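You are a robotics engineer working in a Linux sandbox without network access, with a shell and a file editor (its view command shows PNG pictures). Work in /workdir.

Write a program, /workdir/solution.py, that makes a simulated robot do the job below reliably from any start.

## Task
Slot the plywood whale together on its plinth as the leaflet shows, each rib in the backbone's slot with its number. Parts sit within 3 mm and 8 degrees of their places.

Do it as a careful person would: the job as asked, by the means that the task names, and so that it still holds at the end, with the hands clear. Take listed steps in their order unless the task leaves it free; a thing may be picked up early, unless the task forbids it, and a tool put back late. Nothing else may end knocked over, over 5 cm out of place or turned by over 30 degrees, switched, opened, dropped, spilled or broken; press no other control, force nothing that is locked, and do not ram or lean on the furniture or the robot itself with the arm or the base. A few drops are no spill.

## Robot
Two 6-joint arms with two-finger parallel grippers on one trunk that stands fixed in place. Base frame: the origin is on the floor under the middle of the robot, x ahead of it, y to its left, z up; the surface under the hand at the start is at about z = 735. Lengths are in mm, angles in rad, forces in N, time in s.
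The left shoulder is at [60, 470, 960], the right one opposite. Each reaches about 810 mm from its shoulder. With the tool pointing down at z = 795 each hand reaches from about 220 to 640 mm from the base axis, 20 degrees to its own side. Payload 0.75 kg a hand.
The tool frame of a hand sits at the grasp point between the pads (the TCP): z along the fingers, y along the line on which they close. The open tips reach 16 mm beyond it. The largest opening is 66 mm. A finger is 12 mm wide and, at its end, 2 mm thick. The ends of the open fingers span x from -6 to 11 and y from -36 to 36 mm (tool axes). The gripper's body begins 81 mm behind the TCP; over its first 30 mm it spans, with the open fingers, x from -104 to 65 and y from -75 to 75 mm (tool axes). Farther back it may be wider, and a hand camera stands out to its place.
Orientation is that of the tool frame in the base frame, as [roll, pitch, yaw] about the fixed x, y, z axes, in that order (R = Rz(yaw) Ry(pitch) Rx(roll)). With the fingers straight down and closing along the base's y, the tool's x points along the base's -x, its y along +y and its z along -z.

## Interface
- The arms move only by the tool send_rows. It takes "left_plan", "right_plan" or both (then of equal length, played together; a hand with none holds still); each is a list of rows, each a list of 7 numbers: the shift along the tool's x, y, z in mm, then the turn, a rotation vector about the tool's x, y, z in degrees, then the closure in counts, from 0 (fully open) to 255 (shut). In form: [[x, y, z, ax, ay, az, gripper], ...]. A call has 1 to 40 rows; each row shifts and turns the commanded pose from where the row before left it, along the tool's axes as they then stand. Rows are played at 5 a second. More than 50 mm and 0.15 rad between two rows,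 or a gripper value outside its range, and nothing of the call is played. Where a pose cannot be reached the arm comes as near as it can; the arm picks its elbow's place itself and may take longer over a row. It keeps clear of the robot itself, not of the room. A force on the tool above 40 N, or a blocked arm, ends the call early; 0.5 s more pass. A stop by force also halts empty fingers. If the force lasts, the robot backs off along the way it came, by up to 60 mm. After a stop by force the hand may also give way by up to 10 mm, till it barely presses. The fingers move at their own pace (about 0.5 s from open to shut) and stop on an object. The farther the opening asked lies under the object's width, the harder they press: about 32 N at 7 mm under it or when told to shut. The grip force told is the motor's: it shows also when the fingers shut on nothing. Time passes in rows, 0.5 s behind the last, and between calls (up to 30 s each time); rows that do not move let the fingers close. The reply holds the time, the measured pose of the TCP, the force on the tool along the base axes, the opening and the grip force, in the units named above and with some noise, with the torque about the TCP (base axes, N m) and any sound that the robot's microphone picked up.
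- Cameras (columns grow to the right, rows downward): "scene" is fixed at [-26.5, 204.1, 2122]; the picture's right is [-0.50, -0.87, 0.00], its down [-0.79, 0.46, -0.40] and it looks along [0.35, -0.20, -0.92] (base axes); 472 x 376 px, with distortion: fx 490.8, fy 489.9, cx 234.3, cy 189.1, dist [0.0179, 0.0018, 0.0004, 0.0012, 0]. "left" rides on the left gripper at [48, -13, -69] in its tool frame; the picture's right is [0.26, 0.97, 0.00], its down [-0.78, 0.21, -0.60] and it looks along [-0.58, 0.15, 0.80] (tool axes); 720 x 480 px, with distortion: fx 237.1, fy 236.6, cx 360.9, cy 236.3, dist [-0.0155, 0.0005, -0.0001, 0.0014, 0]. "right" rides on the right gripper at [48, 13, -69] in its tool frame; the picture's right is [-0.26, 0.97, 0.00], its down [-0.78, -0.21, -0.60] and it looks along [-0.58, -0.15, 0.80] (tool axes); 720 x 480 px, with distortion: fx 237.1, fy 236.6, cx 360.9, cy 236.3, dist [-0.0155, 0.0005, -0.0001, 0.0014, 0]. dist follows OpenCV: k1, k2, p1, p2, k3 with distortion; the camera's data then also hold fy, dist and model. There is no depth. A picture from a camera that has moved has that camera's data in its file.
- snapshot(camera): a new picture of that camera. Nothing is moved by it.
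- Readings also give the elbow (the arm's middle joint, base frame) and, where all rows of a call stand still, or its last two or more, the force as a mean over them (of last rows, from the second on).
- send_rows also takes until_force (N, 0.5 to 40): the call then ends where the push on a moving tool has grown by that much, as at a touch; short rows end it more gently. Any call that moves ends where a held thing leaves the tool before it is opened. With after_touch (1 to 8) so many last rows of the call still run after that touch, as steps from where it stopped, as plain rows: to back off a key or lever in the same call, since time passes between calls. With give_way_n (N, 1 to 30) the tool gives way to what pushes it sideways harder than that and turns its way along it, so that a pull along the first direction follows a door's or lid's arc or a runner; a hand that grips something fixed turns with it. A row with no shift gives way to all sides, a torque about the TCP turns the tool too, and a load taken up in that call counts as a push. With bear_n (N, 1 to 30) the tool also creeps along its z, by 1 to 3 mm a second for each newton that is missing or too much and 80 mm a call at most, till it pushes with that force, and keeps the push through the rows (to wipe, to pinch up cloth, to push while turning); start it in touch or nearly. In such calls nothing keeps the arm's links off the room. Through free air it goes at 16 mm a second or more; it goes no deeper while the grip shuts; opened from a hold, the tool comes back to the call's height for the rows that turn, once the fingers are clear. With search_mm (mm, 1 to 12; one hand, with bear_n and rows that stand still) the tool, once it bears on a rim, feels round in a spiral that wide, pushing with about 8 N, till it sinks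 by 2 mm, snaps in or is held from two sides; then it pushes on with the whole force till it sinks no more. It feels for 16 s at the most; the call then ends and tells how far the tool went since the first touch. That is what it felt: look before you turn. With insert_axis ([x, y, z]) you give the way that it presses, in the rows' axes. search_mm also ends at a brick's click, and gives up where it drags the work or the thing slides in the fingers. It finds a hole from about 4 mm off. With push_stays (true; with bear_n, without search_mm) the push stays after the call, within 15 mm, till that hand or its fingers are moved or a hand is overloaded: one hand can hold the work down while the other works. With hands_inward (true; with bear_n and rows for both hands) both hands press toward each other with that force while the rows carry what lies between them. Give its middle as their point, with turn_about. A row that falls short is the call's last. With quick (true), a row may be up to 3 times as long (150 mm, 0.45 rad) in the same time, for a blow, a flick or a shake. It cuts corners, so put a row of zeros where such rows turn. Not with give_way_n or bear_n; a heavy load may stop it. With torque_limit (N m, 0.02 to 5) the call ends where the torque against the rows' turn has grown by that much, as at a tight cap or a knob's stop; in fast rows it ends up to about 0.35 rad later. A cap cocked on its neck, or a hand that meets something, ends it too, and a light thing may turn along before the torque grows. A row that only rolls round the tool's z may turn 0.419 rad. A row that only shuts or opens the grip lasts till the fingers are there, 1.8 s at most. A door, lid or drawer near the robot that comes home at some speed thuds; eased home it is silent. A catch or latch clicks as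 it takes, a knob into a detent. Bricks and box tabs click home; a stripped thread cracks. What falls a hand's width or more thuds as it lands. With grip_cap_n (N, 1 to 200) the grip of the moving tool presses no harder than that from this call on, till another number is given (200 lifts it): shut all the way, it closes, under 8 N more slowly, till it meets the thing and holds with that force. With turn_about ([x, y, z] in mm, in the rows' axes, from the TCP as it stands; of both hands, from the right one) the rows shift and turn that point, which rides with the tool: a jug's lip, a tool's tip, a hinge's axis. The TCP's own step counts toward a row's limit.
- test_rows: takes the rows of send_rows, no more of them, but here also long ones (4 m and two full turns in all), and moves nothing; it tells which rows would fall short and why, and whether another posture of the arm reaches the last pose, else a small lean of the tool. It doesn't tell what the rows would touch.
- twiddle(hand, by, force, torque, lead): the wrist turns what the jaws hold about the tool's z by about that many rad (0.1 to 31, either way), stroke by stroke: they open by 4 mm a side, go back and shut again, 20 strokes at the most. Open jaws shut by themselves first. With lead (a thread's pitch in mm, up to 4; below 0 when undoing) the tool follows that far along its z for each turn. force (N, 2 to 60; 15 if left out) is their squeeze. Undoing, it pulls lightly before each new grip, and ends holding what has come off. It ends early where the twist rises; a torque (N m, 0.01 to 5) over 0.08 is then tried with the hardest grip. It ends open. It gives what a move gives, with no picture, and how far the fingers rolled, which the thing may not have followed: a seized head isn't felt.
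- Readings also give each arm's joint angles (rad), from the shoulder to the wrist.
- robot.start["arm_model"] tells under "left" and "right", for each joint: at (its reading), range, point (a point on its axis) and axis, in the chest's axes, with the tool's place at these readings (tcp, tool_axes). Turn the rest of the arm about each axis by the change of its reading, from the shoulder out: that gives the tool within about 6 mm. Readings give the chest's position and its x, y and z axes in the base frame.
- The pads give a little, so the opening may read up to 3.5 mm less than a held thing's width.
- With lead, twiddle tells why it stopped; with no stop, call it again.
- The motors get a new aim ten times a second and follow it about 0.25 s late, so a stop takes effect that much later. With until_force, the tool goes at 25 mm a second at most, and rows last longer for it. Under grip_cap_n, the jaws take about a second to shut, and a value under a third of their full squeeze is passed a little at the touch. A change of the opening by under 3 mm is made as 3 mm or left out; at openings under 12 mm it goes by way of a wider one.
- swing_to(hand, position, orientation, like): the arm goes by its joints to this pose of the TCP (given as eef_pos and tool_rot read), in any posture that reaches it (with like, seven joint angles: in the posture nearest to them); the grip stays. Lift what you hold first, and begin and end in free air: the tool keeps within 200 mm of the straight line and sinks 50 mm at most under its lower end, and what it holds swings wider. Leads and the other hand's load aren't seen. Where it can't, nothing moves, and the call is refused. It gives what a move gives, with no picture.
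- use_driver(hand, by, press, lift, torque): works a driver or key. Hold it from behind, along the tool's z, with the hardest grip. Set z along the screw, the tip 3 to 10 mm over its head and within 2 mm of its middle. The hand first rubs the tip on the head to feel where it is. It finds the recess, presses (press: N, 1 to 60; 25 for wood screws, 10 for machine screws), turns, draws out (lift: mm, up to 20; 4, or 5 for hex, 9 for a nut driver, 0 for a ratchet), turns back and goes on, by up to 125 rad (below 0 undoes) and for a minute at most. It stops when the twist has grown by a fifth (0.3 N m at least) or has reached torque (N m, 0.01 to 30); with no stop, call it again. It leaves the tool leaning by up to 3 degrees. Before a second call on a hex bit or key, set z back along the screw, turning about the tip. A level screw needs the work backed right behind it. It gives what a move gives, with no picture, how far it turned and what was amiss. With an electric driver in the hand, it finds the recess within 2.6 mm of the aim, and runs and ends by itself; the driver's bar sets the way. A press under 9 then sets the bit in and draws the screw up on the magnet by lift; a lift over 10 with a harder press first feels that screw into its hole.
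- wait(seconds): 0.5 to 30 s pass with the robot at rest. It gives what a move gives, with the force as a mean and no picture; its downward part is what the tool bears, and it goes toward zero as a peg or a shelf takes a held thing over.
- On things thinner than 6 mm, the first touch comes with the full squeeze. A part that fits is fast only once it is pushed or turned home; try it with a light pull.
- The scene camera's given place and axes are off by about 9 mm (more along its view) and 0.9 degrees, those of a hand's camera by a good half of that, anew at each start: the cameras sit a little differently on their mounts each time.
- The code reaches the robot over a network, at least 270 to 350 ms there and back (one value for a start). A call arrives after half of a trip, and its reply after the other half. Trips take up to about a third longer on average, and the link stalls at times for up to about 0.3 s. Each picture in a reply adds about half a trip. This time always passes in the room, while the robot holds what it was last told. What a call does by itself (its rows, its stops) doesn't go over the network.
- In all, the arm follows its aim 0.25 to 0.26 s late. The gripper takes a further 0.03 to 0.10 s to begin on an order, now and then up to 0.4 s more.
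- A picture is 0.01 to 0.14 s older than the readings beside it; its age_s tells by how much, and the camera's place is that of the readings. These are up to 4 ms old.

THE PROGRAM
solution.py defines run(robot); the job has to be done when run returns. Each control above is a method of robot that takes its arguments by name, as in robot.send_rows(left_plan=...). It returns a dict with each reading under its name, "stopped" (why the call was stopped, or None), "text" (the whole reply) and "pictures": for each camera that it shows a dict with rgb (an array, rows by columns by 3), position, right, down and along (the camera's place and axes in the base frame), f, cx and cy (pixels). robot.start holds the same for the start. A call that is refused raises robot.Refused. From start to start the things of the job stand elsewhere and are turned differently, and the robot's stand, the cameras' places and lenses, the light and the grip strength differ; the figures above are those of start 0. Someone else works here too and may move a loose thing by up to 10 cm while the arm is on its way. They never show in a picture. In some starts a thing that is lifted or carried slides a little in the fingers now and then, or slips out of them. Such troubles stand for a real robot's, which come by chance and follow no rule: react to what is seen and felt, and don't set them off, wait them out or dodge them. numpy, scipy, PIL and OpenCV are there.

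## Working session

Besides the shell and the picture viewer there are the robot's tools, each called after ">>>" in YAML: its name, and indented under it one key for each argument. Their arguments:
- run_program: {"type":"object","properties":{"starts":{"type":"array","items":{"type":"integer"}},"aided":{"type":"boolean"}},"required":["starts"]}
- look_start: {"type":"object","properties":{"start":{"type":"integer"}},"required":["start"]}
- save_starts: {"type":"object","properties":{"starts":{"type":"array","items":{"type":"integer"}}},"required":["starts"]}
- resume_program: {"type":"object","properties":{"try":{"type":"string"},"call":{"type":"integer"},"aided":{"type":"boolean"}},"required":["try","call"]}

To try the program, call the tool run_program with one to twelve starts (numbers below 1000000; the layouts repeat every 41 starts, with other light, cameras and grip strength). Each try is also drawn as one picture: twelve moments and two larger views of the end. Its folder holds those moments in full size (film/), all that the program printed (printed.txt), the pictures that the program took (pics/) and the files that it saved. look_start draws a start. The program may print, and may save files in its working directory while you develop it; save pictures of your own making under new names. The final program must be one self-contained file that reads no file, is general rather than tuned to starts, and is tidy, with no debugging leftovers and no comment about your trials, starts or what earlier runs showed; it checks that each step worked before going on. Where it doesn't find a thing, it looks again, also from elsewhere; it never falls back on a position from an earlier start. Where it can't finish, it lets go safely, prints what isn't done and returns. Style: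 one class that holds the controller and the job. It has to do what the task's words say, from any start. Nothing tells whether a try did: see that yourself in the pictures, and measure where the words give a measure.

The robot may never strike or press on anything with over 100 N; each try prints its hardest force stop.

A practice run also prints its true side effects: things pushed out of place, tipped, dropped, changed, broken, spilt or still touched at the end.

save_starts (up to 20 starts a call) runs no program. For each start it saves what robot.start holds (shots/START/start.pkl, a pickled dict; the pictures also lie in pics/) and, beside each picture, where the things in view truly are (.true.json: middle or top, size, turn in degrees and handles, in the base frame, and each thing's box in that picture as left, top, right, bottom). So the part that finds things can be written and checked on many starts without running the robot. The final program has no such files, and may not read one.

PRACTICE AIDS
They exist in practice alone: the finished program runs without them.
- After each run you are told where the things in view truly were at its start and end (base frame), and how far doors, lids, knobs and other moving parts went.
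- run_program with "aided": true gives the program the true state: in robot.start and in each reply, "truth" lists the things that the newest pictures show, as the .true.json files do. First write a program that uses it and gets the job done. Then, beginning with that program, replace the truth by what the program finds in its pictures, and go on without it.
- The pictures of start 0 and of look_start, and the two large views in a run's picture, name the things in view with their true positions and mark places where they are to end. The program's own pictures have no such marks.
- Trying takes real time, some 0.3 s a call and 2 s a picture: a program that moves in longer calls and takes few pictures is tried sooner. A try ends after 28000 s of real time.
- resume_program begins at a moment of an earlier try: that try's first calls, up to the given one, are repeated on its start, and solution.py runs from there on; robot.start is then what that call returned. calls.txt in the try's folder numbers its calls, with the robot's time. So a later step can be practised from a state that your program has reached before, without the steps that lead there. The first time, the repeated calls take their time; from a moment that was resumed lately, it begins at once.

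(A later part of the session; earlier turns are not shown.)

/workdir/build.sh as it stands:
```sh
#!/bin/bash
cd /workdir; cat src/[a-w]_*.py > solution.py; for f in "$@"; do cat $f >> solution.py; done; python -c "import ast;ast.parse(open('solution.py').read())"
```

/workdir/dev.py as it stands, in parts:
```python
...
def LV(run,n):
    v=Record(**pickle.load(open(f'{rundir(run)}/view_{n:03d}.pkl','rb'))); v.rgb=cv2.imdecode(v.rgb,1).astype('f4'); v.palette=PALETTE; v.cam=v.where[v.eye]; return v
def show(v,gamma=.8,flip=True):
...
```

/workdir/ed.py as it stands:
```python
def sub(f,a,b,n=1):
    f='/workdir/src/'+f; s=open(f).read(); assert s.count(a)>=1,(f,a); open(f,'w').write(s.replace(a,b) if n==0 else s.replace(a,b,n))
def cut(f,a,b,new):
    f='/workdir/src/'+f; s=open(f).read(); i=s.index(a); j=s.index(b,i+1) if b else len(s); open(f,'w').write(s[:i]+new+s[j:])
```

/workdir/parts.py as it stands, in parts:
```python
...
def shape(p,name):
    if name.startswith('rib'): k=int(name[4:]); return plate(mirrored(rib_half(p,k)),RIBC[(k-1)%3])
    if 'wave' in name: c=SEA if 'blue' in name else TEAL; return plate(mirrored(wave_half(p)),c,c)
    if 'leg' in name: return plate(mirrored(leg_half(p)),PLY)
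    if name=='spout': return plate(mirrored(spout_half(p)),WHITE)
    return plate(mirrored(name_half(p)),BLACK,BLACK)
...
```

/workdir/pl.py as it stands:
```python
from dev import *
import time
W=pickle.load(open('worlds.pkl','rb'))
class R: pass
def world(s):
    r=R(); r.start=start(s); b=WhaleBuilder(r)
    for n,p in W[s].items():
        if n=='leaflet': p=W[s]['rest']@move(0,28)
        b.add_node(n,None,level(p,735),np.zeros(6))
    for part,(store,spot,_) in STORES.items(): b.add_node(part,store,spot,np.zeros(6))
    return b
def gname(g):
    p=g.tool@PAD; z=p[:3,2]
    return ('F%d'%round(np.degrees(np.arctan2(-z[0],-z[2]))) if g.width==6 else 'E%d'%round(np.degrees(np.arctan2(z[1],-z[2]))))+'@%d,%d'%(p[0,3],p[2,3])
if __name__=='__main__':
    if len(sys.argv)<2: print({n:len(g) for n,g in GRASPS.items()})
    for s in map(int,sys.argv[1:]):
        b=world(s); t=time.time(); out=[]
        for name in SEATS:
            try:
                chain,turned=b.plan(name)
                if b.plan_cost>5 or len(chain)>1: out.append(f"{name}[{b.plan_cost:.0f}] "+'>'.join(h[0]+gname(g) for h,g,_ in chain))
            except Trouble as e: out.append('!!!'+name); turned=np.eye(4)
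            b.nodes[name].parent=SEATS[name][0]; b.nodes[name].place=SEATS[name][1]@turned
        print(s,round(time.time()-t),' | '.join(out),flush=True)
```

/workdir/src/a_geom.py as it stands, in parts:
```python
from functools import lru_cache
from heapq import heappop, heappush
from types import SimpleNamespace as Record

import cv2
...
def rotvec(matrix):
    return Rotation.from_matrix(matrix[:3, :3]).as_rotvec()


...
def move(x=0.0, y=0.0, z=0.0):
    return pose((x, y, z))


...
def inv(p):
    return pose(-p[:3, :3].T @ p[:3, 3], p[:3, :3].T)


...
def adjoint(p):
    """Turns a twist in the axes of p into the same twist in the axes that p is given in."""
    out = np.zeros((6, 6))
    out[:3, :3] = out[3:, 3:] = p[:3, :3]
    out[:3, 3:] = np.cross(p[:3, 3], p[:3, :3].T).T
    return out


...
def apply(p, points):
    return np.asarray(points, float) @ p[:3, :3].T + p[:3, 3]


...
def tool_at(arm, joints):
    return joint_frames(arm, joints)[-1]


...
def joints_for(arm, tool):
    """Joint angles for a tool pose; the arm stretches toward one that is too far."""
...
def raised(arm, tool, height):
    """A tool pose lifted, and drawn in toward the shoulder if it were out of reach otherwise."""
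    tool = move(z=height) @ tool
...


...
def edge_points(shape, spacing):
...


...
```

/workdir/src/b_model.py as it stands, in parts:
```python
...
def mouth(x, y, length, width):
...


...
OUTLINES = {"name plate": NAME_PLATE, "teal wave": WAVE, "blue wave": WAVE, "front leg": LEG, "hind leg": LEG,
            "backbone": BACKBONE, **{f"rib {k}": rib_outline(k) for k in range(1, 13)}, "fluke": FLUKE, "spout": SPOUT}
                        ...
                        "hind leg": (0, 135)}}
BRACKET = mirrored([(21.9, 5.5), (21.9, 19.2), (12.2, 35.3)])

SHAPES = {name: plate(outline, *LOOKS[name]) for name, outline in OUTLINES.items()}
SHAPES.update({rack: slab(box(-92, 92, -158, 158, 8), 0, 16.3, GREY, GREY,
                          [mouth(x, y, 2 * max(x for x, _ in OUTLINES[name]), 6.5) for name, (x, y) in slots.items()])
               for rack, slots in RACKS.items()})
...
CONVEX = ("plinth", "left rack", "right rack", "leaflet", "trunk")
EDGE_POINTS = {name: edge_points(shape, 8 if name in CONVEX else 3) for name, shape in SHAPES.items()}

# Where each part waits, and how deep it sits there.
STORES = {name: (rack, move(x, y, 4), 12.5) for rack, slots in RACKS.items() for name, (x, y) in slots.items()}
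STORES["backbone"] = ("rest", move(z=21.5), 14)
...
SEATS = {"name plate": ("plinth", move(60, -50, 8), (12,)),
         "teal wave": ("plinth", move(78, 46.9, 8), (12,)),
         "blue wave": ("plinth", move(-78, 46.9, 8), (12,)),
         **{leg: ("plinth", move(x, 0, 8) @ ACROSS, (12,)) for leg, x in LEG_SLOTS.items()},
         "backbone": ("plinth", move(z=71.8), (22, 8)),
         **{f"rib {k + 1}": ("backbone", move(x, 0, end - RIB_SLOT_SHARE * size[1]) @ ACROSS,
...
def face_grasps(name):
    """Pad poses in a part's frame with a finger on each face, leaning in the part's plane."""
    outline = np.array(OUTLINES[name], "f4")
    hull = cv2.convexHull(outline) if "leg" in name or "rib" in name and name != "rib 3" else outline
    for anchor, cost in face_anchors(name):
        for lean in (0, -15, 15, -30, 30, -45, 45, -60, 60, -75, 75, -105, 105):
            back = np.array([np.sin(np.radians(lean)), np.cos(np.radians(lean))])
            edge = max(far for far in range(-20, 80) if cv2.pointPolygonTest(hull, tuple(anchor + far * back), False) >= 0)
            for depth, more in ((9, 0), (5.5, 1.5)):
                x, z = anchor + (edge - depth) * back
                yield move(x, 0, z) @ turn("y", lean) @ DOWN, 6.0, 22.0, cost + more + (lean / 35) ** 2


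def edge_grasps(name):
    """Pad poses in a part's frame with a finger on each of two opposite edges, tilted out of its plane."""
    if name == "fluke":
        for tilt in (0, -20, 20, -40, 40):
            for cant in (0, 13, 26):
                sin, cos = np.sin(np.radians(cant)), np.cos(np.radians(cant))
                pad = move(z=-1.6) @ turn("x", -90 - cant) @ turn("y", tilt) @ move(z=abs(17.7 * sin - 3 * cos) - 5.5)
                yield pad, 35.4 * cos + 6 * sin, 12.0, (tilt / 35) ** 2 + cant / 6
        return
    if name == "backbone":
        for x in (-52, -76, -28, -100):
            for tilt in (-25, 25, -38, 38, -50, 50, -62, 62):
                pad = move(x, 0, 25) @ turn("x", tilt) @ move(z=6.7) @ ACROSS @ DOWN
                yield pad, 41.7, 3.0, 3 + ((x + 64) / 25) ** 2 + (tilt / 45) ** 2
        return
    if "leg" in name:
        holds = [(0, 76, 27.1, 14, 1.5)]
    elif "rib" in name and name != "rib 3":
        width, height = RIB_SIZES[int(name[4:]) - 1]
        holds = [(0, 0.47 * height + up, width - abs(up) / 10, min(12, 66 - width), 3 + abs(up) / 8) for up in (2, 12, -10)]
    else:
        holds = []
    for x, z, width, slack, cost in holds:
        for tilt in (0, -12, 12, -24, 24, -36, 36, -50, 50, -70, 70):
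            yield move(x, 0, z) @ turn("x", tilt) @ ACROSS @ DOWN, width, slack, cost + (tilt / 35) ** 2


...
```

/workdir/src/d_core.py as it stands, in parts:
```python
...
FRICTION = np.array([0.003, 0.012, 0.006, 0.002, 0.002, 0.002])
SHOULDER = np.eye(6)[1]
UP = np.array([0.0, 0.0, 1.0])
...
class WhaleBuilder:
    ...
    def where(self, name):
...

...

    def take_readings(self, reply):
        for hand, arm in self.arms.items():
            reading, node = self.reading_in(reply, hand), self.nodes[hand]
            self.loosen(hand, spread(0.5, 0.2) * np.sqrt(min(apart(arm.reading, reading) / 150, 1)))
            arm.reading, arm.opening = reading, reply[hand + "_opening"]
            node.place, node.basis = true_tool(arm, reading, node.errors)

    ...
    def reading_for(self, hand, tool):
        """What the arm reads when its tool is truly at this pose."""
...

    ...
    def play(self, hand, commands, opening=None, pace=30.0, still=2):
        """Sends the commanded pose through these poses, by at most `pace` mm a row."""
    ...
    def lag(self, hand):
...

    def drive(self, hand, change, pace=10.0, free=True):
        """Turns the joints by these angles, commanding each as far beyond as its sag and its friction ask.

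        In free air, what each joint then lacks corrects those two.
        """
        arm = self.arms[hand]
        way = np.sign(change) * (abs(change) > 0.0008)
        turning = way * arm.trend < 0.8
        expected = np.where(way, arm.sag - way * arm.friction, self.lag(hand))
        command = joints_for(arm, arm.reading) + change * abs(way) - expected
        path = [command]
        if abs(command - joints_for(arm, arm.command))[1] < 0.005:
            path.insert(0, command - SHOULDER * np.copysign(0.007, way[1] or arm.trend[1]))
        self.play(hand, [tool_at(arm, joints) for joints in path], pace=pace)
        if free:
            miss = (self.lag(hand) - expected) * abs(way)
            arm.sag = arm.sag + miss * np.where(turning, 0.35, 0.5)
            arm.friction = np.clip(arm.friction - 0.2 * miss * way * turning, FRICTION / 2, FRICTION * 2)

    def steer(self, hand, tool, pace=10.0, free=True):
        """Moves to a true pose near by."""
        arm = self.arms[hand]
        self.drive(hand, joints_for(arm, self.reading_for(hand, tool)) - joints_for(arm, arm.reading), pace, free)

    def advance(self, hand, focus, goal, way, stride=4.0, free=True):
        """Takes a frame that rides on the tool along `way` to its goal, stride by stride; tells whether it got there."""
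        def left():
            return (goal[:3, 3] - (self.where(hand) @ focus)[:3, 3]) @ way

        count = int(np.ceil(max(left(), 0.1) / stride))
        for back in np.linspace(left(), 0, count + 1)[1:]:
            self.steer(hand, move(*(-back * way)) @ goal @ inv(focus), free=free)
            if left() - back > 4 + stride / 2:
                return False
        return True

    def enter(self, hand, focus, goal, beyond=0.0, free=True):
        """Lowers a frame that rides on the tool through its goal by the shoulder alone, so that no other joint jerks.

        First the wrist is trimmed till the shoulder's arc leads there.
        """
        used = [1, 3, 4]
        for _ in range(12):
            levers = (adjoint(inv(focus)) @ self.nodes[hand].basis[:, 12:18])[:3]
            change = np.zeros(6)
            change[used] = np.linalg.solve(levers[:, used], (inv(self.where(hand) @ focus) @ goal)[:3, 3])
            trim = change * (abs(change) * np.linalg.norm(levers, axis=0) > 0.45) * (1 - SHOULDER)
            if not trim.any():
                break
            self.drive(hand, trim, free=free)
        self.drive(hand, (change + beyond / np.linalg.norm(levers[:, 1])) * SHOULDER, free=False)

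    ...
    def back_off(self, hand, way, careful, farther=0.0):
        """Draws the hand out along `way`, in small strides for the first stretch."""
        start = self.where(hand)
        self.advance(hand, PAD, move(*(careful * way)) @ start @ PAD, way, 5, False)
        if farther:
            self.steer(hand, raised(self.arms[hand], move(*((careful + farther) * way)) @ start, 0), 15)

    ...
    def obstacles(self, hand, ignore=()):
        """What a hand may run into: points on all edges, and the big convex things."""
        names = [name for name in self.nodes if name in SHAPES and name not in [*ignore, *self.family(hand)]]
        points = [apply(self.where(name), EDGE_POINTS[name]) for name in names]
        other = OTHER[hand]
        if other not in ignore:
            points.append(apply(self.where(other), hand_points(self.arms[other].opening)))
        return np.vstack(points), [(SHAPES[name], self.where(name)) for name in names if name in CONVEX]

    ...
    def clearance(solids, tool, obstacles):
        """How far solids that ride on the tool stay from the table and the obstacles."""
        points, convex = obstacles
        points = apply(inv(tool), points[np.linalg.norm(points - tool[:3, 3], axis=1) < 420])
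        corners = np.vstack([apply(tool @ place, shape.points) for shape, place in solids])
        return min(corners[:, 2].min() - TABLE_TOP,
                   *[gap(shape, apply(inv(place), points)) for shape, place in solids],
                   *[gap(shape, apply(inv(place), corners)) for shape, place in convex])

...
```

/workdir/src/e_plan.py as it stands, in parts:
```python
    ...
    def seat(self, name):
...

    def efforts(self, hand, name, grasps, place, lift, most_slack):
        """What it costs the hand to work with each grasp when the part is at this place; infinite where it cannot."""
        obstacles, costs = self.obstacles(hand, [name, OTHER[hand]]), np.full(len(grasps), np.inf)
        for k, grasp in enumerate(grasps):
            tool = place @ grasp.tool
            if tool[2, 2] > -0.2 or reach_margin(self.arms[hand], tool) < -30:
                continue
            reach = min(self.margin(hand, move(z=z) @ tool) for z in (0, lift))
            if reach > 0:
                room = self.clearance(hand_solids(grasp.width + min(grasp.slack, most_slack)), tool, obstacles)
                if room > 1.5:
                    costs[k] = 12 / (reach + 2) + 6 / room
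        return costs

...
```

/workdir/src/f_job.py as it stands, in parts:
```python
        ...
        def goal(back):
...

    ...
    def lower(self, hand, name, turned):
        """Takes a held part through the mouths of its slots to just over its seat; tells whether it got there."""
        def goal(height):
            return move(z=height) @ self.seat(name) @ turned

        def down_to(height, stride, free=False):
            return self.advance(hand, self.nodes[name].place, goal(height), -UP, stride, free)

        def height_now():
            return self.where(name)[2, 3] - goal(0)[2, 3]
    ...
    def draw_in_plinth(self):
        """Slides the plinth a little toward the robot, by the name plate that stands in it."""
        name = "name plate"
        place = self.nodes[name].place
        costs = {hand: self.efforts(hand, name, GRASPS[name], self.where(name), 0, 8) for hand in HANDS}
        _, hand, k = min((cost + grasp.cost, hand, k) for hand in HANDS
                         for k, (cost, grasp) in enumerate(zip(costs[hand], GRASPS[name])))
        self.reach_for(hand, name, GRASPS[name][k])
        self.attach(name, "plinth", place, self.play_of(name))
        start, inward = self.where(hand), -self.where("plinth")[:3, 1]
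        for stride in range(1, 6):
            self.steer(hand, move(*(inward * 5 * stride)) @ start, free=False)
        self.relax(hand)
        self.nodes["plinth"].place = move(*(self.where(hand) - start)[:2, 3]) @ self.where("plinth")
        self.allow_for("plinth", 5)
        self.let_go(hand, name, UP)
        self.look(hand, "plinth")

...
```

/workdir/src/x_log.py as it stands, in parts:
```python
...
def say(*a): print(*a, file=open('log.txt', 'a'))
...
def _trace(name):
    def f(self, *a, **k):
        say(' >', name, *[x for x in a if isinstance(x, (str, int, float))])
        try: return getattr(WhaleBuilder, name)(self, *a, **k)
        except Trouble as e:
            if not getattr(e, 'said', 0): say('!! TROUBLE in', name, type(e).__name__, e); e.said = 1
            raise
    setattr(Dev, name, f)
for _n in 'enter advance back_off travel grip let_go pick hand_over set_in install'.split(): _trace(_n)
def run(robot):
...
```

```bash
cd /workdir && export OMP_NUM_THREADS=1 && python - <<'E'
import sys; sys.path.insert(0,'/workdir')
from ed import *
sub('a_geom.py','from heapq import heappop, heappush\n','from heapq import heappop, heappush\nfrom itertools import product\n')
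f='b_model.py'
sub(f,'''BRACKET = mirrored''','''RACK_DEPTH = 12.5
BRACKET = mirrored''')
sub(f,'''SHAPES = {name: plate''','''

def face_points(name, spacing):
    """A grid on both faces of a part."""
    outline = np.array(OUTLINES[name], "f4")
    grid = product(*[np.arange(low, high, spacing) for low, high in zip(outline.min(0), outline.max(0))])
    return np.array([(x, y, z) for x, z in grid if cv2.pointPolygonTest(outline, (x, z), False) >= 0 for y in (-3, 3)])


def rack_mouth(name, x, y):
    points = edge_points(SHAPES[name], 0.5)
    return mouth(x, y, 2 * points[points[:, 2] < RACK_DEPTH, 0].max() + 0.5, 6.5)


SHAPES = {name: plate''')
sub(f,'''(12.2, 35.3)])



def''','''(12.2, 35.3)])


def''')
sub(f,'''[mouth(x, y, 2 * max(x for x, _ in OUTLINES[name]), 6.5) for name, (x, y) in slots.items()])''','''[rack_mouth(name, x, y) for name, (x, y) in slots.items()])''')
sub(f,'''for name, shape in SHAPES.items()}

# Where each part waits''','''for name, shape in SHAPES.items()}
SKIN_POINTS = {**EDGE_POINTS, **{name: np.vstack([EDGE_POINTS[name], face_points(name, 4)]) for name in OUTLINES}}

# Where each part waits''')
sub(f,'move(x, y, 4), 12.5)','move(x, y, 4), RACK_DEPTH)')
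sub(f,'''            for tilt in (-25, 25, -38, 38, -50, 50, -62, 62):''','''            for tilt in (-25, 25, -36, 36, -45, 45, -54, 54, -63, 63):''')
sub(f,'for x in (-52, -76, -28, -100):','for x in (-52, -76, -28, -100, -4, -124):')
f='d_core.py'
sub(f,'apply(self.where(name), EDGE_POINTS[name]) for name in names]','apply(self.where(name), SKIN_POINTS[name]) for name in names]')
sub(f,'points on all edges, and','points all over the things, and')
sub(f,'''        points = apply(inv(tool), points[np.linalg.norm(points - tool[:3, 3], axis=1) < 420])
''','''        points = apply(inv(tool), points)
        own = np.vstack([apply(place, shape.points) for shape, place in solids])
        points = points[((points > own.min(0) - 40) & (points < own.max(0) + 40)).all(1)]
''')
sub(f,'''        corners = np.vstack([apply(tool @ place, shape.points) for shape, place in solids])
        return min(corners''','''        corners = apply(tool, own)
        return min(40, corners''')
cut(f,'    def drive(','    def enter(','''    def drive(self, hand, change, pace=10.0, free=True):
        """Turns the joints by these angles, commanding each as far beyond as its sag and its friction ask.

        In free air, what each joint then lacks corrects those two.
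        """
        arm = self.arms[hand]
        way = np.sign(change) * (abs(change) > 0.0008)
        turning = way * arm.trend < 0.5
        expected = np.where(way, arm.sag - way * arm.friction, self.lag(hand) + 0.25 * arm.trend * arm.friction)
        command = joints_for(arm, arm.reading) + change * abs(way) - expected
        path = [command]
        if abs(command - joints_for(arm, arm.command))[1] < 0.005:
            path.insert(0, command - SHOULDER * np.copysign(0.007, way[1] or arm.trend[1]))
        self.play(hand, [tool_at(arm, joints) for joints in path], pace=pace)
        if free:
            miss = (self.lag(hand) - expected) * abs(way)
            arm.sag = arm.sag + miss * np.where(turning, 0.35, 0.5)
            arm.friction = np.clip(arm.friction - 0.2 * miss * way * turning, FRICTION / 2, FRICTION * 2)

    def change_for(self, hand, tool):
        arm = self.arms[hand]
        return joints_for(arm, self.reading_for(hand, tool)) - joints_for(arm, arm.reading)

    def levers(self, hand, focus):
        """How a frame that rides on the tool twists with each joint."""
        return adjoint(inv(focus)) @ self.nodes[hand].basis[:, 12:18]

    def steer(self, hand, focus, goal, way, free=True):
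        """Takes a frame that rides on the tool to a goal near by, exactly across `way` and fairly so along it.

        A joint rests where its jerk, the worse when it turns back, would do more harm than its turn does good.
        """
        arm, along = self.arms[hand], goal[:3, :3].T @ way
        levers = block_diag((np.eye(3) - 0.6 * np.outer(along, along)) / 0.4, np.eye(3) / 0.008) @ self.levers(hand, focus)
        wanted = levers @ self.change_for(hand, goal @ inv(focus))
        choices = []
        for used in product((0, 1), repeat=6):
            change = np.linalg.lstsq(levers * used, wanted, rcond=1e-9)[0] * used
            jerk = (0.0011 + 0.14 * arm.friction * (1 - np.sign(change) * arm.trend)) * used
            choices.append((((levers @ change - wanted) ** 2).sum() + ((levers * jerk) ** 2).sum(), change))
        self.drive(hand, min(choices, key=lambda choice: choice[0])[1], free=free)

    def advance(self, hand, focus, goal, way, stride=4.0, free=True):
        """Takes a frame that rides on the tool along `way` to its goal, stride by stride; tells whether it got there."""
        def left():
            return (goal[:3, 3] - (self.where(hand) @ focus)[:3, 3]) @ way

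        count = int(np.ceil(max(left(), 0.1) / stride))
        for back in np.linspace(left(), 0, count + 1)[1:]:
            self.steer(hand, focus, move(*(-min(back, left()) * way)) @ goal, way, free)
            if left() - back > 4 + stride / 2:
                return False
        return True

''')
sub(f,'''        for _ in range(12):
            levers = (adjoint(inv(focus)) @ self.nodes[hand].basis[:, 12:18])[:3]
''','''        for trial in range(12):
            levers = self.levers(hand, focus)[:3]
''')
sub(f,'> 0.45) * (1 - SHOULDER)','> 0.45 + trial / 20) * (1 - SHOULDER)')
sub(f,'''            self.steer(hand, raised(self.arms[hand], move(*((careful + farther) * way)) @ start, 0), 15)''','''            goal = raised(self.arms[hand], move(*((careful + farther) * way)) @ start, 0)
            self.drive(hand, self.change_for(hand, goal), 15)''')
f='f_job.py'
sub(f,'''        def goal(height):
            return move(z=height) @ self.seat(name) @ turned

        def down_to(height, stride, free=False):
            return self.advance(hand, self.nodes[name].place, goal(height), -UP, stride, free)
''','''        def goal(height):
            return move(z=height) @ self.seat(name) @ turned

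        def down_to(height, stride, free=False):
            aim = goal(height) if height > gates[-1] else move(z=height) @ self.home(name) @ turned
            return self.advance(hand, self.nodes[name].place, aim, -UP, stride, free)
''')
sub(f,'''            self.steer(hand, move(*(inward * 5 * stride)) @ start, free=False)''','''            self.drive(hand, self.change_for(hand, move(*(inward * 5 * stride)) @ start), free=False)''')
sub('e_plan.py','''    def efforts(''','''    def home(self, name):
        """Where a part's seat is when all beneath it sits true."""
        return self.home(SEATS[name][0]) @ SEATS[name][1] if name in SEATS else self.where(name)

    def efforts(''')
sub('x_log.py','''    def take_readings''','''    def drive(self, hand, change, pace=10.0, free=True):
        arm = self.arms[hand]; j0, tr = joints_for(arm, arm.reading), arm.trend
        super().drive(hand, change, pace, free)
        print(hand, int(free), *np.round(1000 * change, 1), *np.round(1000 * (joints_for(arm, arm.reading) - j0), 1), *np.round(tr, 2), file=open('drive.txt', 'a'))
    def steer(self, hand, focus, goal, way, free=True):
        super().steer(hand, focus, goal, way, free)
        e = self.where(hand) @ focus
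        print(hand, int(free), *way.round(1), *(e - goal)[:3, 3].round(2), *np.degrees(rotvec(e @ inv(goal))).round(2), file=open('steer.txt', 'a'))
    def take_readings''')
sub('x_log.py',"say(' >', name, *[x for x in a if isinstance(x, (str, int, float))])","say(' >', name, *[x for x in a if isinstance(x, (str, int, float)) and not isinstance(x, bool)])")
sub('x_log.py',"install'.split()","install draw_in_plinth'.split()")
E
sed -i 's/v.palette=PALETTE; //' dev.py; ./build.sh src/x_log.py; (python pl.py 0 3 7 > /tmp/a.txt &  python pl.py 8 4 12 > /tmp/b.txt; wait); cat /tmp/a.txt /tmp/b.txt
```

```text
0 27 backbone[7] rE36@-52,30 | rib 9[5] rE0@0,30 | rib 10[5] rE-12@0,27 | rib 11[6] rE0@0,24 | rib 12[6] rE0@0,32
3 21 blue wave[6] lF15@48,27 | backbone[14] lE36@-124,30 | rib 9[5] rE12@0,30 | rib 10[5] rE-12@0,27 | rib 11[6] rE0@0,24 | rib 12[6] rE12@0,32
7 41 name plate[6] rF45@37,27 | teal wave[18] rF-30@-2,25>lF45@48,23 | hind leg[37] rE50@0,76>lF-75@-13,38>rF45@13,47>lF-30@-10,69 | backbone[11] lE36@-76,30 | rib 4[6] lE24@0,41 | rib 5[6] lE12@0,40 | rib 7[14] rF30@15,55>lF-45@-13,57 | rib 8[45] rE24@0,43>lF-105@-15,22>rF45@11,51>lF-30@-13,50 | rib 9[17] rF45@14,38>lF-30@-13,47 | rib 10[16] rF15@5,42>lF-60@-14,29 | rib 11[47] rF15@5,41>lF-60@-12,26>rF105@8,17>lE-24@0,34 | !!!rib 12
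8 30 blue wave[5] lF15@48,27 | rib 9[5] rE-12@0,30 | rib 10[5] rE-12@0,27 | rib 11[6] rE0@0,24 | rib 12[6] rE-12@0,32 | fluke[9] rE64@0,-1
4 46 !!!teal wave | blue wave[5] lF0@-47,26 | hind leg[8] rE50@0,76 | backbone[9] lE45@-76,29 | rib 7[8] rF60@15,52 | rib 8[6] rF45@13,53 | rib 9[9] rF30@13,47 | rib 10[8] rF45@13,35 | rib 11[10] rE24@0,24 | rib 12[7] rE24@0,32
12 24 teal wave[7] rF30@49,25 | backbone[7] lE45@-76,29 | rib 4[7] lE24@0,51 | rib 5[7] lE24@0,50 | rib 7[44] rE24@0,46>lF105@17,24>rF-45@-18,47>lF30@9,60 | rib 8[12] rE36@0,43 | rib 9[10] rE36@0,40 | rib 10[8] rF45@13,35 | rib 11[7] rE24@0,34 | rib 12[7] rE12@0,32
```

```bash
cd /workdir && export OMP_NUM_THREADS=1 && python - <<'E'
import sys; sys.path.insert(0,'/workdir')
from ed import *
sub('b_model.py','for depth, more in ((9, 0), (5.5, 1.5)):','for depth, more in ((9, 0), (5.5, 1.5), (2, 4)):')
E
./build.sh src/x_log.py; (python pl.py 7 > /tmp/a.txt &  python pl.py 17 > /tmp/b.txt; wait); cat /tmp/a.txt /tmp/b.txt
```

```text
7 41 name plate[6] rF45@37,27 | teal wave[18] rF-30@-2,25>lF45@48,23 | hind leg[37] rE50@0,76>lF-75@-13,38>rF45@13,47>lF-30@-10,69 | backbone[11] lE36@-76,30 | rib 4[6] lE24@0,41 | rib 5[6] lE12@0,40 | rib 7[14] rF30@15,55>lF-45@-13,57 | rib 8[45] rE24@0,43>lF-105@-15,22>rF45@11,51>lF-30@-13,50 | rib 9[17] rF45@14,38>lF-30@-13,47 | rib 10[16] rF15@5,42>lF-60@-14,29 | rib 11[15] rF60@15,28 | rib 12[24] rF15@3,40>lF-60@-13,25
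17 54 teal wave[25] rF-30@-2,25>lF45@62,24 | hind leg[40] rE36@0,76>lF-75@-20,39>rF45@13,47>lF-30@-10,69 | backbone[7] lE45@-76,29 | rib 7[44] rE24@0,46>lF-105@-17,24>rF45@18,47>lF-30@-10,60 | rib 8[45] rE24@0,43>lF-105@-15,22>rF45@11,51>lF-30@-13,50 | rib 9[19] rF30@11,44>lF-45@-14,51 | rib 10[17] rF15@5,42>lF-60@-14,29 | rib 11[21] rF15@3,42>lF-60@-15,28 | rib 12[24] rF15@3,40>lF-60@-13,25
```

>>> run_program:
  starts: [8,2,4,7,3,12]

```text
start 8: the program ran to its end; ended at 2558 s after 1465 calls; force stops 0; side effects: whale tail is still touched; picture: runs/019_start8/film.png
truly, at the start (base frame, mm): slotted plinth middle [378.0, 19.0, 745.0], turned -84.0 degrees; plywood leg middle [543.0, 434.0, 782.0], turned -89.0 degrees; plywood leg middle [553.0, -313.0, 782.0], turned -84.0 degrees; blue wave middle [273.0, 429.0, 757.0], turned -89.0 degrees; teal wave middle [338.0, -335.0, 757.0], turned -84.0 degrees; black name plate middle [284.0, -340.0, 756.0], turned -84.0 degrees; beige rib middle [328.0, 384.0, 772.0], turned -89.0 degrees; blue rib middle [382.0, 385.0, 776.0], turned -89.0 degrees; white flipper rib middle [435.0, 432.0, 779.0], turned -89.0 degrees; beige rib middle [490.0, 387.0, 780.0], turned -89.0 degrees; blue rib middle [488.0, 479.0, 779.0], turned -89.0 degrees; white rib middle [380.0, 477.0, 778.0], turned -89.0 degrees; beige rib middle [504.0, -364.0, 775.0], turned -84.0 degrees; blue rib middle [494.0, -273.0, 772.0], turned -84.0 degrees; white rib middle [440.0, -278.0, 769.0], turned -84.0 degrees; beige rib middle [396.0, -375.0, 766.0], turned -84.0 degrees
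truly, at the end (base frame, mm): slotted plinth middle [380.0, 18.0, 745.0], turned -85.0 degrees; plywood leg middle [373.0, 106.0, 786.0], turned 5.0 degrees; plywood leg middle [383.0, -14.0, 786.0], turned -175.0 degrees; blue wave middle [420.0, 100.0, 761.0], turned 95.0 degrees; teal wave middle [434.0, -55.0, 761.0], turned 95.0 degrees; black name plate middle [336.0, -46.0, 760.0], turned -85.0 degrees; beige rib middle [367.0, 166.0, 826.0], turned -174.0 degrees; blue rib middle [369.0, 142.0, 827.0], turned 5.0 degrees; white flipper rib middle [371.0, 118.0, 827.0], turned 6.0 degrees; beige rib middle [374.0, 94.0, 827.0], turned -175.0 degrees; blue rib middle [376.0, 70.0, 827.0], turned -174.0 degrees; white rib middle [378.0, 47.0, 827.0], turned 5.0 degrees; beige rib middle [380.0, 23.0, 827.0], turned -176.0 degrees; blue rib middle [382.0, -1.0, 826.0], turned -174.0 degrees; white rib middle [384.0, -25.0, 826.0], turned -176.0 degrees; beige rib middle [387.0, -49.0, 827.0], turned -175.0 degrees
EXC Lost('block')

start 2: the program ran to its end; ended at 1062 s after 619 calls; force stops 0; side effects: whale rib is still touched; picture: runs/019_start2/film.png
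truly, at the start (base frame, mm): slotted plinth middle [452.0, -46.0, 745.0], turned -92.0 degrees; plywood leg middle [558.0, 333.0, 782.0], turned -105.0 degrees; plywood leg middle [584.0, -384.0, 782.0], turned -77.0 degrees; blue wave middle [297.0, 404.0, 757.0], turned -105.0 degrees; teal wave middle [374.0, -431.0, 757.0], turned -77.0 degrees; black name plate middle [321.0, -443.0, 756.0], turned -77.0 degrees; beige rib middle [337.0, 345.0, 772.0], turned -105.0 degrees; blue rib middle [389.0, 331.0, 776.0], turned -105.0 degrees; white flipper rib middle [454.0, 361.0, 779.0], turned -105.0 degrees; beige rib middle [494.0, 302.0, 780.0], turned -105.0 degrees; blue rib middle [518.0, 391.0, 779.0], turned -105.0 degrees; white rib middle [414.0, 420.0, 778.0], turned -105.0 degrees; beige rib middle [542.0, -441.0, 775.0], turned -77.0 degrees; blue rib middle [522.0, -351.0, 772.0], turned -77.0 degrees; white rib middle [469.0, -363.0, 769.0], turned -77.0 degrees; beige rib middle [436.0, -464.0, 766.0], turned -77.0 degrees
truly, at the end (base frame, mm): slotted plinth middle [451.0, -46.0, 745.0], turned -92.0 degrees; plywood leg middle [454.0, 42.0, 786.0], turned -2.0 degrees; plywood leg middle [450.0, -78.0, 786.0], turned -2.0 degrees; blue wave middle [501.0, 31.0, 761.0], turned -92.0 degrees; teal wave middle [496.0, -125.0, 761.0], turned 88.0 degrees; black name plate middle [400.0, -104.0, 760.0], turned -92.0 degrees; beige rib middle [457.0, 102.0, 802.0], turned 177.0 degrees; blue rib middle [457.0, 78.0, 832.0], turned 178.0 degrees; white flipper rib middle [454.0, 361.0, 779.0], turned -105.0 degrees; beige rib middle [493.0, 302.0, 780.0], turned -105.0 degrees; blue rib middle [518.0, 391.0, 779.0], turned -105.0 degrees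; white rib middle [414.0, 420.0, 778.0], turned -105.0 degrees; beige rib middle [541.0, -441.0, 775.0], turned -77.0 degrees; blue rib middle [521.0, -351.0, 772.0], turned -77.0 degrees; white rib middle [468.0, -363.0, 769.0], turned -77.0 degrees; beige rib middle [436.0, -464.0, 766.0], turned -77.0 degrees
EXC Lost('plinth')

start 4: the program ran to its end; ended at 1337 s after 809 calls; force stops 0; side effects: none; picture: runs/019_start4/film.png
truly, at the start (base frame, mm): slotted plinth middle [532.0, 50.0, 745.0], turned -87.0 degrees; plywood leg middle [702.0, 447.0, 782.0], turned -86.0 degrees; plywood leg middle [671.0, -290.0, 782.0], turned -93.0 degrees; blue wave middle [432.0, 428.0, 757.0], turned -86.0 degrees; teal wave middle [456.0, -281.0, 757.0], turned -93.0 degrees; black name plate middle [402.0, -279.0, 756.0], turned -93.0 degrees; beige rib middle [489.0, 386.0, 772.0], turned -86.0 degrees; blue rib middle [543.0, 390.0, 776.0], turned -86.0 degrees; white flipper rib middle [594.0, 439.0, 779.0], turned -86.0 degrees; beige rib middle [651.0, 397.0, 780.0], turned -86.0 degrees; blue rib middle [645.0, 489.0, 779.0], turned -86.0 degrees; white rib middle [537.0, 482.0, 778.0], turned -86.0 degrees; beige rib middle [615.0, -334.0, 775.0], turned -93.0 degrees; blue rib middle [619.0, -242.0, 772.0], turned -93.0 degrees; white rib middle [565.0, -240.0, 769.0], turned -93.0 degrees; beige rib middle [508.0, -329.0, 766.0], turned -93.0 degrees
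truly, at the end (base frame, mm): slotted plinth middle [520.0, 42.0, 745.0], turned -88.0 degrees; plywood leg middle [521.0, 10.0, 786.0], turned 2.0 degrees; blue wave middle [564.0, 122.0, 761.0], turned -88.0 degrees; teal wave middle [569.0, -34.0, 761.0], turned -88.0 degrees; black name plate middle [472.0, -20.0, 760.0], turned -88.0 degrees; beige rib middle [515.0, 190.0, 826.0], turned 2.0 degrees; blue rib middle [516.0, 166.0, 827.0], turned -178.0 degrees; white flipper rib middle [517.0, 142.0, 827.0], turned 2.0 degrees; beige rib middle [650.0, 397.0, 780.0], turned -86.0 degrees; blue rib middle [644.0, 489.0, 779.0], turned -86.0 degrees; white rib middle [536.0, 481.0, 778.0], turned -86.0 degrees; beige rib middle [617.0, -334.0, 775.0], turned -93.0 degrees; blue rib middle [621.0, -242.0, 772.0], turned -93.0 degrees; white rib middle [567.0, -240.0, 769.0], turned -93.0 degrees; beige rib middle [509.0, -329.0, 766.0], turned -93.0 degrees; blue rib middle [563.0, -332.0, 763.0], turned -93.0 degrees
EXC Trouble('the fingers do not get to the rib 4')

start 7: the program ran to its end; ended at 986 s after 549 calls; force stops 0; side effects: whale spine is still touched; picture: runs/019_start7/film.png
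truly, at the start (base frame, mm): slotted plinth middle [520.0, 147.0, 745.0], turned -88.0 degrees; plywood leg middle [742.0, 491.0, 782.0], turned -86.0 degrees; plywood leg middle [713.0, -288.0, 782.0], turned -97.0 degrees; blue wave middle [473.0, 471.0, 757.0], turned -86.0 degrees; teal wave middle [499.0, -263.0, 757.0], turned -97.0 degrees; black name plate middle [445.0, -256.0, 756.0], turned -97.0 degrees; beige rib middle [530.0, 429.0, 772.0], turned -86.0 degrees; blue rib middle [584.0, 433.0, 776.0], turned -86.0 degrees; white flipper rib middle [635.0, 483.0, 779.0], turned -86.0 degrees; beige rib middle [692.0, 441.0, 780.0], turned -86.0 degrees; blue rib middle [685.0, 532.0, 779.0], turned -86.0 degrees; white rib middle [578.0, 525.0, 778.0], turned -86.0 degrees; beige rib middle [654.0, -327.0, 775.0], turned -97.0 degrees; blue rib middle [665.0, -236.0, 772.0], turned -97.0 degrees; white rib middle [611.0, -229.0, 769.0], turned -97.0 degrees; beige rib middle [547.0, -315.0, 766.0], turned -97.0 degrees
truly, at the end (base frame, mm): slotted plinth middle [520.0, 147.0, 745.0], turned -88.0 degrees; plywood leg middle [516.0, 235.0, 786.0], turned -178.0 degrees; plywood leg middle [521.0, 115.0, 786.0], turned 2.0 degrees; blue wave middle [563.0, 227.0, 761.0], turned -88.0 degrees; teal wave middle [570.0, 71.0, 761.0], turned 92.0 degrees; black name plate middle [472.0, 85.0, 760.0], turned -88.0 degrees; beige rib middle [529.0, 429.0, 772.0], turned -86.0 degrees; blue rib middle [582.0, 433.0, 776.0], turned -86.0 degrees; white flipper rib middle [633.0, 483.0, 779.0], turned -86.0 degrees; beige rib middle [690.0, 441.0, 780.0], turned -86.0 degrees; blue rib middle [684.0, 532.0, 779.0], turned -86.0 degrees; white rib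 middle [576.0, 524.0, 778.0], turned -86.0 degrees; beige rib middle [653.0, -327.0, 775.0], turned -97.0 degrees; blue rib middle [663.0, -236.0, 772.0], turned -97.0 degrees; white rib middle [610.0, -230.0, 769.0], turned -97.0 degrees; beige rib middle [546.0, -315.0, 766.0], turned -97.0 degrees
EXC Lost('plinth')

start 3: the program ran to its end; ended at 66 s after 27 calls; force stops 0; side effects: none; picture: runs/019_start3/film.png
truly, at the start (base frame, mm): slotted plinth middle [485.0, -2.0, 745.0], turned -99.0 degrees; plywood leg middle [662.0, 321.0, 782.0], turned -90.0 degrees; plywood leg middle [697.0, -462.0, 782.0], turned -117.0 degrees; blue wave middle [392.0, 319.0, 757.0], turned -90.0 degrees; teal wave middle [505.0, -364.0, 757.0], turned -117.0 degrees; black name plate middle [457.0, -339.0, 756.0], turned -117.0 degrees; beige rib middle [447.0, 274.0, 772.0], turned -90.0 degrees; blue rib middle [501.0, 274.0, 776.0], turned -90.0 degrees; white flipper rib middle [554.0, 321.0, 779.0], turned -90.0 degrees; beige rib middle [609.0, 275.0, 780.0], turned -90.0 degrees; blue rib middle [608.0, 367.0, 779.0], turned -90.0 degrees; white rib middle [500.0, 366.0, 778.0], turned -90.0 degrees; beige rib middle [628.0, -479.0, 775.0], turned -117.0 degrees; blue rib middle [670.0, -397.0, 772.0], turned -117.0 degrees; white rib middle [622.0, -372.0, 769.0], turned -117.0 degrees; beige rib middle [532.0, -429.0, 766.0], turned -117.0 degrees
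truly, at the end (base frame, mm): slotted plinth middle [485.0, -2.0, 745.0], turned -99.0 degrees; plywood leg middle [662.0, 321.0, 782.0], turned -90.0 degrees; plywood leg middle [697.0, -462.0, 782.0], turned -117.0 degrees; blue wave middle [392.0, 319.0, 757.0], turned -90.0 degrees; teal wave middle [505.0, -364.0, 757.0], turned -117.0 degrees; black name plate middle [457.0, -339.0, 756.0], turned -117.0 degrees; beige rib middle [447.0, 274.0, 772.0], turned -90.0 degrees; blue rib middle [501.0, 274.0, 776.0], turned -90.0 degrees; white flipper rib middle [554.0, 321.0, 779.0], turned -90.0 degrees; beige rib middle [609.0, 275.0, 780.0], turned -90.0 degrees; blue rib middle [608.0, 367.0, 779.0], turned -90.0 degrees; white rib middle [500.0, 366.0, 778.0], turned -90.0 degrees; beige rib middle [628.0, -479.0, 775.0], turned -117.0 degrees; blue rib middle [670.0, -397.0, 772.0], turned -117.0 degrees; white rib middle [622.0, -372.0, 769.0], turned -117.0 degrees; beige rib middle [532.0, -429.0, 766.0], turned -117.0 degrees
EXC Lost('left rack')

start 12: the program ran to its end; ended at 272 s after 156 calls; force stops 0; side effects: whale name is still touched; picture: runs/019_start12/film.png
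truly, at the start (base frame, mm): slotted plinth middle [517.0, 62.0, 745.0], turned -94.0 degrees; plywood leg middle [760.0, 480.0, 782.0], turned -91.0 degrees; plywood leg middle [712.0, -285.0, 782.0], turned -84.0 degrees; blue wave middle [490.0, 483.0, 757.0], turned -91.0 degrees; teal wave middle [497.0, -308.0, 757.0], turned -84.0 degrees; black name plate middle [443.0, -313.0, 756.0], turned -84.0 degrees; beige rib middle [543.0, 436.0, 772.0], turned -91.0 degrees; blue rib middle [597.0, 436.0, 776.0], turned -91.0 degrees; white flipper rib middle [652.0, 481.0, 779.0], turned -91.0 degrees; beige rib middle [705.0, 434.0, 780.0], turned -91.0 degrees; blue rib middle [706.0, 526.0, 779.0], turned -91.0 degrees; white rib middle [598.0, 528.0, 778.0], turned -91.0 degrees; beige rib middle [663.0, -336.0, 775.0], turned -84.0 degrees; blue rib middle [653.0, -245.0, 772.0], turned -84.0 degrees; white rib middle [599.0, -250.0, 769.0], turned -84.0 degrees; beige rib middle [556.0, -348.0, 766.0], turned -84.0 degrees
truly, at the end (base frame, mm): slotted plinth middle [517.0, 62.0, 745.0], turned -94.0 degrees; plywood leg middle [760.0, 480.0, 782.0], turned -91.0 degrees; plywood leg middle [710.0, -285.0, 782.0], turned -84.0 degrees; blue wave middle [490.0, 483.0, 757.0], turned -91.0 degrees; teal wave middle [495.0, -308.0, 757.0], turned -84.0 degrees; black name plate middle [484.0, 16.0, 787.0], turned -89.0 degrees; beige rib middle [543.0, 436.0, 772.0], turned -91.0 degrees; blue rib middle [597.0, 436.0, 776.0], turned -91.0 degrees; white flipper rib middle [652.0, 481.0, 779.0], turned -91.0 degrees; beige rib middle [705.0, 434.0, 780.0], turned -91.0 degrees; blue rib middle [706.0, 526.0, 779.0], turned -91.0 degrees; white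 rib middle [598.0, 528.0, 778.0], turned -91.0 degrees; beige rib middle [661.0, -337.0, 775.0], turned -84.0 degrees; blue rib middle [652.0, -245.0, 772.0], turned -84.0 degrees; white rib middle [598.0, -251.0, 769.0], turned -84.0 degrees; beige rib middle [554.0, -348.0, 766.0], turned -84.0 degrees
EXC Trouble('the name plate does not go into its seat')
```

```bash
cd /workdir && export OMP_NUM_THREADS=1 && cat > st.py <<'E'
import sys,glob,numpy as np
np.set_printoptions(precision=2,suppress=True,linewidth=170)
for d in sorted(glob.glob(f'runs/{sys.argv[1]}_*')):
    try: S=np.array([[float(x) for x in l.split()[1:]] for l in open(d+'/steer.txt')])
    except Exception: continue
    for w in (-1,1):
        k=S[:,3]==w
        if k.any(): print(d,'down' if w<0 else 'up  ',k.sum(),'rms',np.sqrt((S[k,4:]**2).mean(0)),'p95',np.percentile(abs(S[k,4:7]),95,0),'max',abs(S[k,4:7]).max(0))
D=np.array([[float(x) for x in l.split()[1:]] for f in glob.glob(f'runs/{sys.argv[1]}_*/drive.txt') for l in open(f)])
for j in range(6):
    c,a,t=D[:,1+j],D[:,7+j],D[:,13+j]; out=[]
    for nm,k in (('rest',abs(c)<.8),('cont',(abs(c)>.8)&(np.sign(c)*t>.9)),('half',(abs(c)>.8)&(abs(t)<=.9)),('rev',(abs(c)>.8)&(np.sign(c)*t<-.9))):
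        k=k&(abs(c)<40); e=(a-c*(abs(c)>.8))[k]*np.where(abs(c)>.8,np.sign(c),np.sign(t))[k]; out.append(f'{nm} n={k.sum()} {e.mean():.1f}±{e.std():.1f}')
    print('J%d'%(j+1),' | '.join(out))
E
python st.py 019; cat > lg.sh <<'E'
#!/bin/bash
# lg.sh RUN FROM TO : log between two patterns, compact
awk "/$2/{p=1} p&&/$3/&&!/$2/{exit} p" /workdir/runs/$1/log.txt | sed -E 's/ +/ /g' | cut -c1-${4:-190}
E
chmod +x lg.sh; ./lg.sh 019_start12 "> set_in" XXXX | head -64
```

```text
runs/019_start12 down 44 rms [2.02 1.7  3.09 0.63 0.43 0.44] p95 [4.85 3.51 6.55] max [5.71 3.81 7.86]
runs/019_start12 up   11 rms [0.93 0.77 2.27 0.32 0.29 0.28] p95 [1.51 1.35 4.54] max [1.99 1.45 5.28]
runs/019_start2 down 209 rms [1.16 1.09 1.78 0.42 0.46 0.31] p95 [2.51 2.29 3.99] max [4.56 4.67 8.6 ]
runs/019_start2 up   91 rms [1.31 1.35 3.28 0.38 0.45 0.21] p95 [2.78 2.96 7.44] max [ 4.84  4.71 11.23]
runs/019_start4 down 280 rms [1.18 0.9  2.62 0.38 0.57 0.24] p95 [2.26 1.67 5.49] max [ 4.43  4.42 13.16]
runs/019_start4 up   114 rms [1.24 1.02 3.2  0.34 0.55 0.25] p95 [2.53 1.93 6.8 ] max [ 4.84  3.37 10.77]
runs/019_start7 down 132 rms [0.87 0.65 1.4  0.36 0.36 0.22] p95 [1.69 1.24 2.82] max [3.79 2.03 7.23]
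runs/019_start7 up   62 rms [1.19 0.9  3.86 0.3  0.42 0.22] p95 [2.1  1.76 6.18] max [2.47 2.4  7.5 ]
runs/019_start8 down 543 rms [0.97 0.96 1.88 0.43 0.48 0.2 ] p95 [1.78 2.1  3.77] max [4.49 3.4  8.34]
runs/019_start8 up   223 rms [1.01 1.11 2.48 0.41 0.41 0.15] p95 [1.86 2.12 5.49] max [4.46 5.4  7.85]
J1 rest n=2266 -0.1±0.8 | cont n=70 -2.8±4.1 | half n=86 -1.2±3.7 | rev n=1 1.7±0.0
J2 rest n=835 0.2±1.3 | cont n=1131 -1.1±4.2 | half n=340 -2.0±5.4 | rev n=22 1.4±4.9
J3 rest n=1696 0.1±3.0 | cont n=377 0.4±6.5 | half n=206 -0.3±7.9 | rev n=16 1.7±9.9
J4 rest n=954 0.5±2.9 | cont n=687 -0.1±4.7 | half n=450 -0.4±4.1 | rev n=279 -0.1±4.5
J5 rest n=391 1.0±3.9 | cont n=1255 0.3±4.5 | half n=304 -0.4±4.6 | rev n=223 -0.1±4.7
J6 rest n=1004 0.3±4.3 | cont n=727 -0.6±5.2 | half n=381 -0.2±4.6 | rev n=231 -0.8±4.9
 > set_in right name plate
 > travel right
r t 151.6 at [459.7 -6.7 860.1] lag [ 0 -7 9 5 4 4] F [-6.9, -6.2, 1.3] op 5.0 
 reg 20 right camera plinth:396/396 nameplate:74/100 moved [ 0.53 0.87 0.42 0.11 -0.11 -0.05]
 in hand [ 0.38 -0.11 -0.08 0.15 0.75 0.49]
 > advance right 14
r t 153.7 at [461.1 -3.9 846.2] lag [-1 -1 -4 15 18 -6] F [-7.9, -6.7, 0.5] op 5.0 
r t 155.2 at [463.3 -3.4 834.7] lag [-1 -5 -7 12 6 -6] F [-1.9, -1.1, 2.6] op 5.0 
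r t 156.8 at [461.8 -2.7 821. ] lag [-1 -5 -5 3 4 -1] F [-0.2, -0.3, 1.6] op 5.0 
r t 158.4 at [461.9 -3.6 807.9] lag [ -1 -3 -12 7 9 -3] F [1.8, 2.3, 2.4] op 5.0 
 reg 21 right camera plinth:358/358 nameplate:73/102 moved [ 0.03 0.34 -0.29 -0.09 -0.01 0.01]
 in hand [ 0.47 -0.11 0.03 0.19 1.1 0.53]
 > advance right 6
r t 160.3 at [461.5 -4.9 803.5] lag [ 0 -6 -6 8 6 -6] F [-3.3, -1.4, 1.7] op 5.0 
r t 161.7 at [460.9 -5.9 797.2] lag [ 1 -2 -6 14 15 -12] F [-5.9, -5.1, 2.3] op 5.0 
r t 163.1 at [461.9 -2.7 796.1] lag [-1 -5 -5 7 5 -2] F [-1.9, -1.8, 3.2] op 5.0 
 reg 22 right camera plinth:325/328 nameplate:50/102 moved [-0.05 -0.04 0.19 0.05 -0.01 -0.02]
 reg 22 right camera plinth:325/328 nameplate:50/102 moved [-0.05 -0.05 0.19 0.05 -0.01 -0.01]
 reg 22 right camera plinth:275/275 nameplate:93/112 moved [-0.03 -0.01 0.19 0.04 -0. -0.02]
 in hand [ 3.33 0.66 -2.58 -2.67 3.33 2.89]
 hover miss [ 3.17 -1.67 2.12 -3.37 -2.24 -0.46]
 > enter right 1.5
r t 165.5 at [466.1 1.5 797.4] lag [ 0 0 -4 11 8 -6] F [-0.5, -1.0, 1.8] op 5.0 
r t 167.1 at [465.8 0.3 789.7] lag [ 0 -9 -4 10 3 -5] F [-6.8, -6.5, 4.7] op 5.0 
 entered miss [-0.91 1.89 3.46 -3.47 -0.99 -2.28]
 > advance right 3
r t 168.7 at [463.8 0.6 789.8] lag [ -1 17 -13 9 4 -6] F [9.1, 7.8, -0.3] op 5.0 
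r t 170.5 at [463.9 0.6 789.4] lag [ -2 10 -17 11 8 -13] F [4.8, 5.0, 0.6] op 5.0 
 reg 23 right camera plinth:334/335 nameplate:48/112 moved [ 0.05 0.07 -0.19 -0.01 0. -0.01]
 reg 23 right camera plinth:334/335 nameplate:48/108 moved [ 0.04 0.07 -0.19 -0.01 0. -0.01]
 reg 23 right camera plinth:280/281 nameplate:87/113 moved [ 0.05 0.08 -0.19 -0.01 0.01 -0.01]
 in hand [ 3.91 1.65 -5.07 -6.85 4.59 5.6 ]
 inside miss False [-0.05 -1.43 10.46 -4.96 0.16 -0.19]
r t 172.5 at [465.6 0.3 790.3] lag [-2 6 -1 10 1 -8] F [-0.6, 1.1, -0.2] op 5.0 
 > back_off right 4.868138312520159 20
 > advance right 5
r t 174.1 at [464.9 -1.1 789.9] lag [ -1 29 -7 10 9 -10] F [3.1, 2.6, -4.3] op 5.0 
r t 175.7 at [465.5 -0.9 810.5] lag [-2 24 -2 1 -7 6] F [7.2, 7.7, -5.3] op 5.0 
 reg 24 right camera plinth:398/398 nameplate:33/114 moved [-0.06 -0.16 0.14 0.01 -0.01 -0.01]
 reg 24 right camera plinth:398/398 nameplate:34/119 moved [-0.07 -0.16 0.13 0.02 -0.01 -0.01]
 reg 24 right camera plinth:398/398 nameplate:36/112 moved [-0.07 -0.16 0.13 0.02 -0.01 -0.01]
 in hand [ 4.04 1.68 -5.44 -6.74 4.77 5.51]
 > advance right 14
r t 177.8 at [463.2 -0.1 801.9] lag [ 2 28 -9 7 4 -4] F [9.4, 8.2, -4.2] op 5.0 
 reg 25 right camera plinth:388/389 nameplate:36/115 moved [ 0.02 0.2 0.01 0.01 -0.01 -0. ]
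 reg 25 right camera plinth:388/389 nameplate:45/111 moved [ 0.02 0.21 0.01 0.01 -0.01 -0. ]
 reg 25 right camera plinth:341/341 nameplate:73/116 moved [ 0.02 0.2 0.01 0.02 -0.01 -0. ]
 in hand [ 6.15 2.73 -8.62 -10.29 5.86 8.36]
 > advance right 6
r t 180.2 at [465.1 4.9 798.4] lag [ 3 24 -12 14 8 -6] F [7.4, 7.5, -4.3] op 5.0 
r t 182.0 at [463.2 3.6 792.5] lag [ 2 22 -12 26 8 -22] F [4.5, 3.9, -3.4] op 5.0 
 reg 26 right camera plinth:384/386 nameplate:35/119 moved [ 0. -0.17 -0.02 0.03 -0.04 -0.02]
 reg 26 right camera plinth:386/387 nameplate:33/118 moved [ 0. -0.18 -0.02 0.02 -0.03 -0.02]
 reg 26 right camera plinth:358/359 nameplate:59/99 moved [ 0.04 -0.16 0. -0.02 -0.03 -0.02]
 in hand [ -0.11 3.2 -5.17 -13.76 5.2 10.16]
 hover miss [-6.46 -2.27 2.11 -3.36 0.87 -0.17]
 > enter right 1.5
r t 184.2 at [466.1 -2.3 789. ] lag [ 1 19 -6 25 3 -24] F [1.6, 2.2, -3.4] op 5.0 
r t 185.8 at [465.1 -1.4 789.8] lag [ 2 17 -4 26 7 -16] F [0.6, 0.5, -2.3] op 5.0 
r t 187.4 at [465.1 0.1 791.3] lag [ 1 15 -2 14 6 -7] F [3.4, 2.4, -3.6] op 5.0 
r t 189.0 at [465.3 -0.1 791.5] lag [ 0 14 -1 11 4 -9] F [-1.1, -0.3, -2.7] op 5.0 
r t 190.6 at [465.6 -0.5 788.7] lag [ 1 -6 -3 11 3 -8] F [-2.0, -2.4, 3.4] op 5.0 
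 entered miss [-1.66 1.39 5.72 -1.16 -0.74 1.52]
 > advance right 3
```

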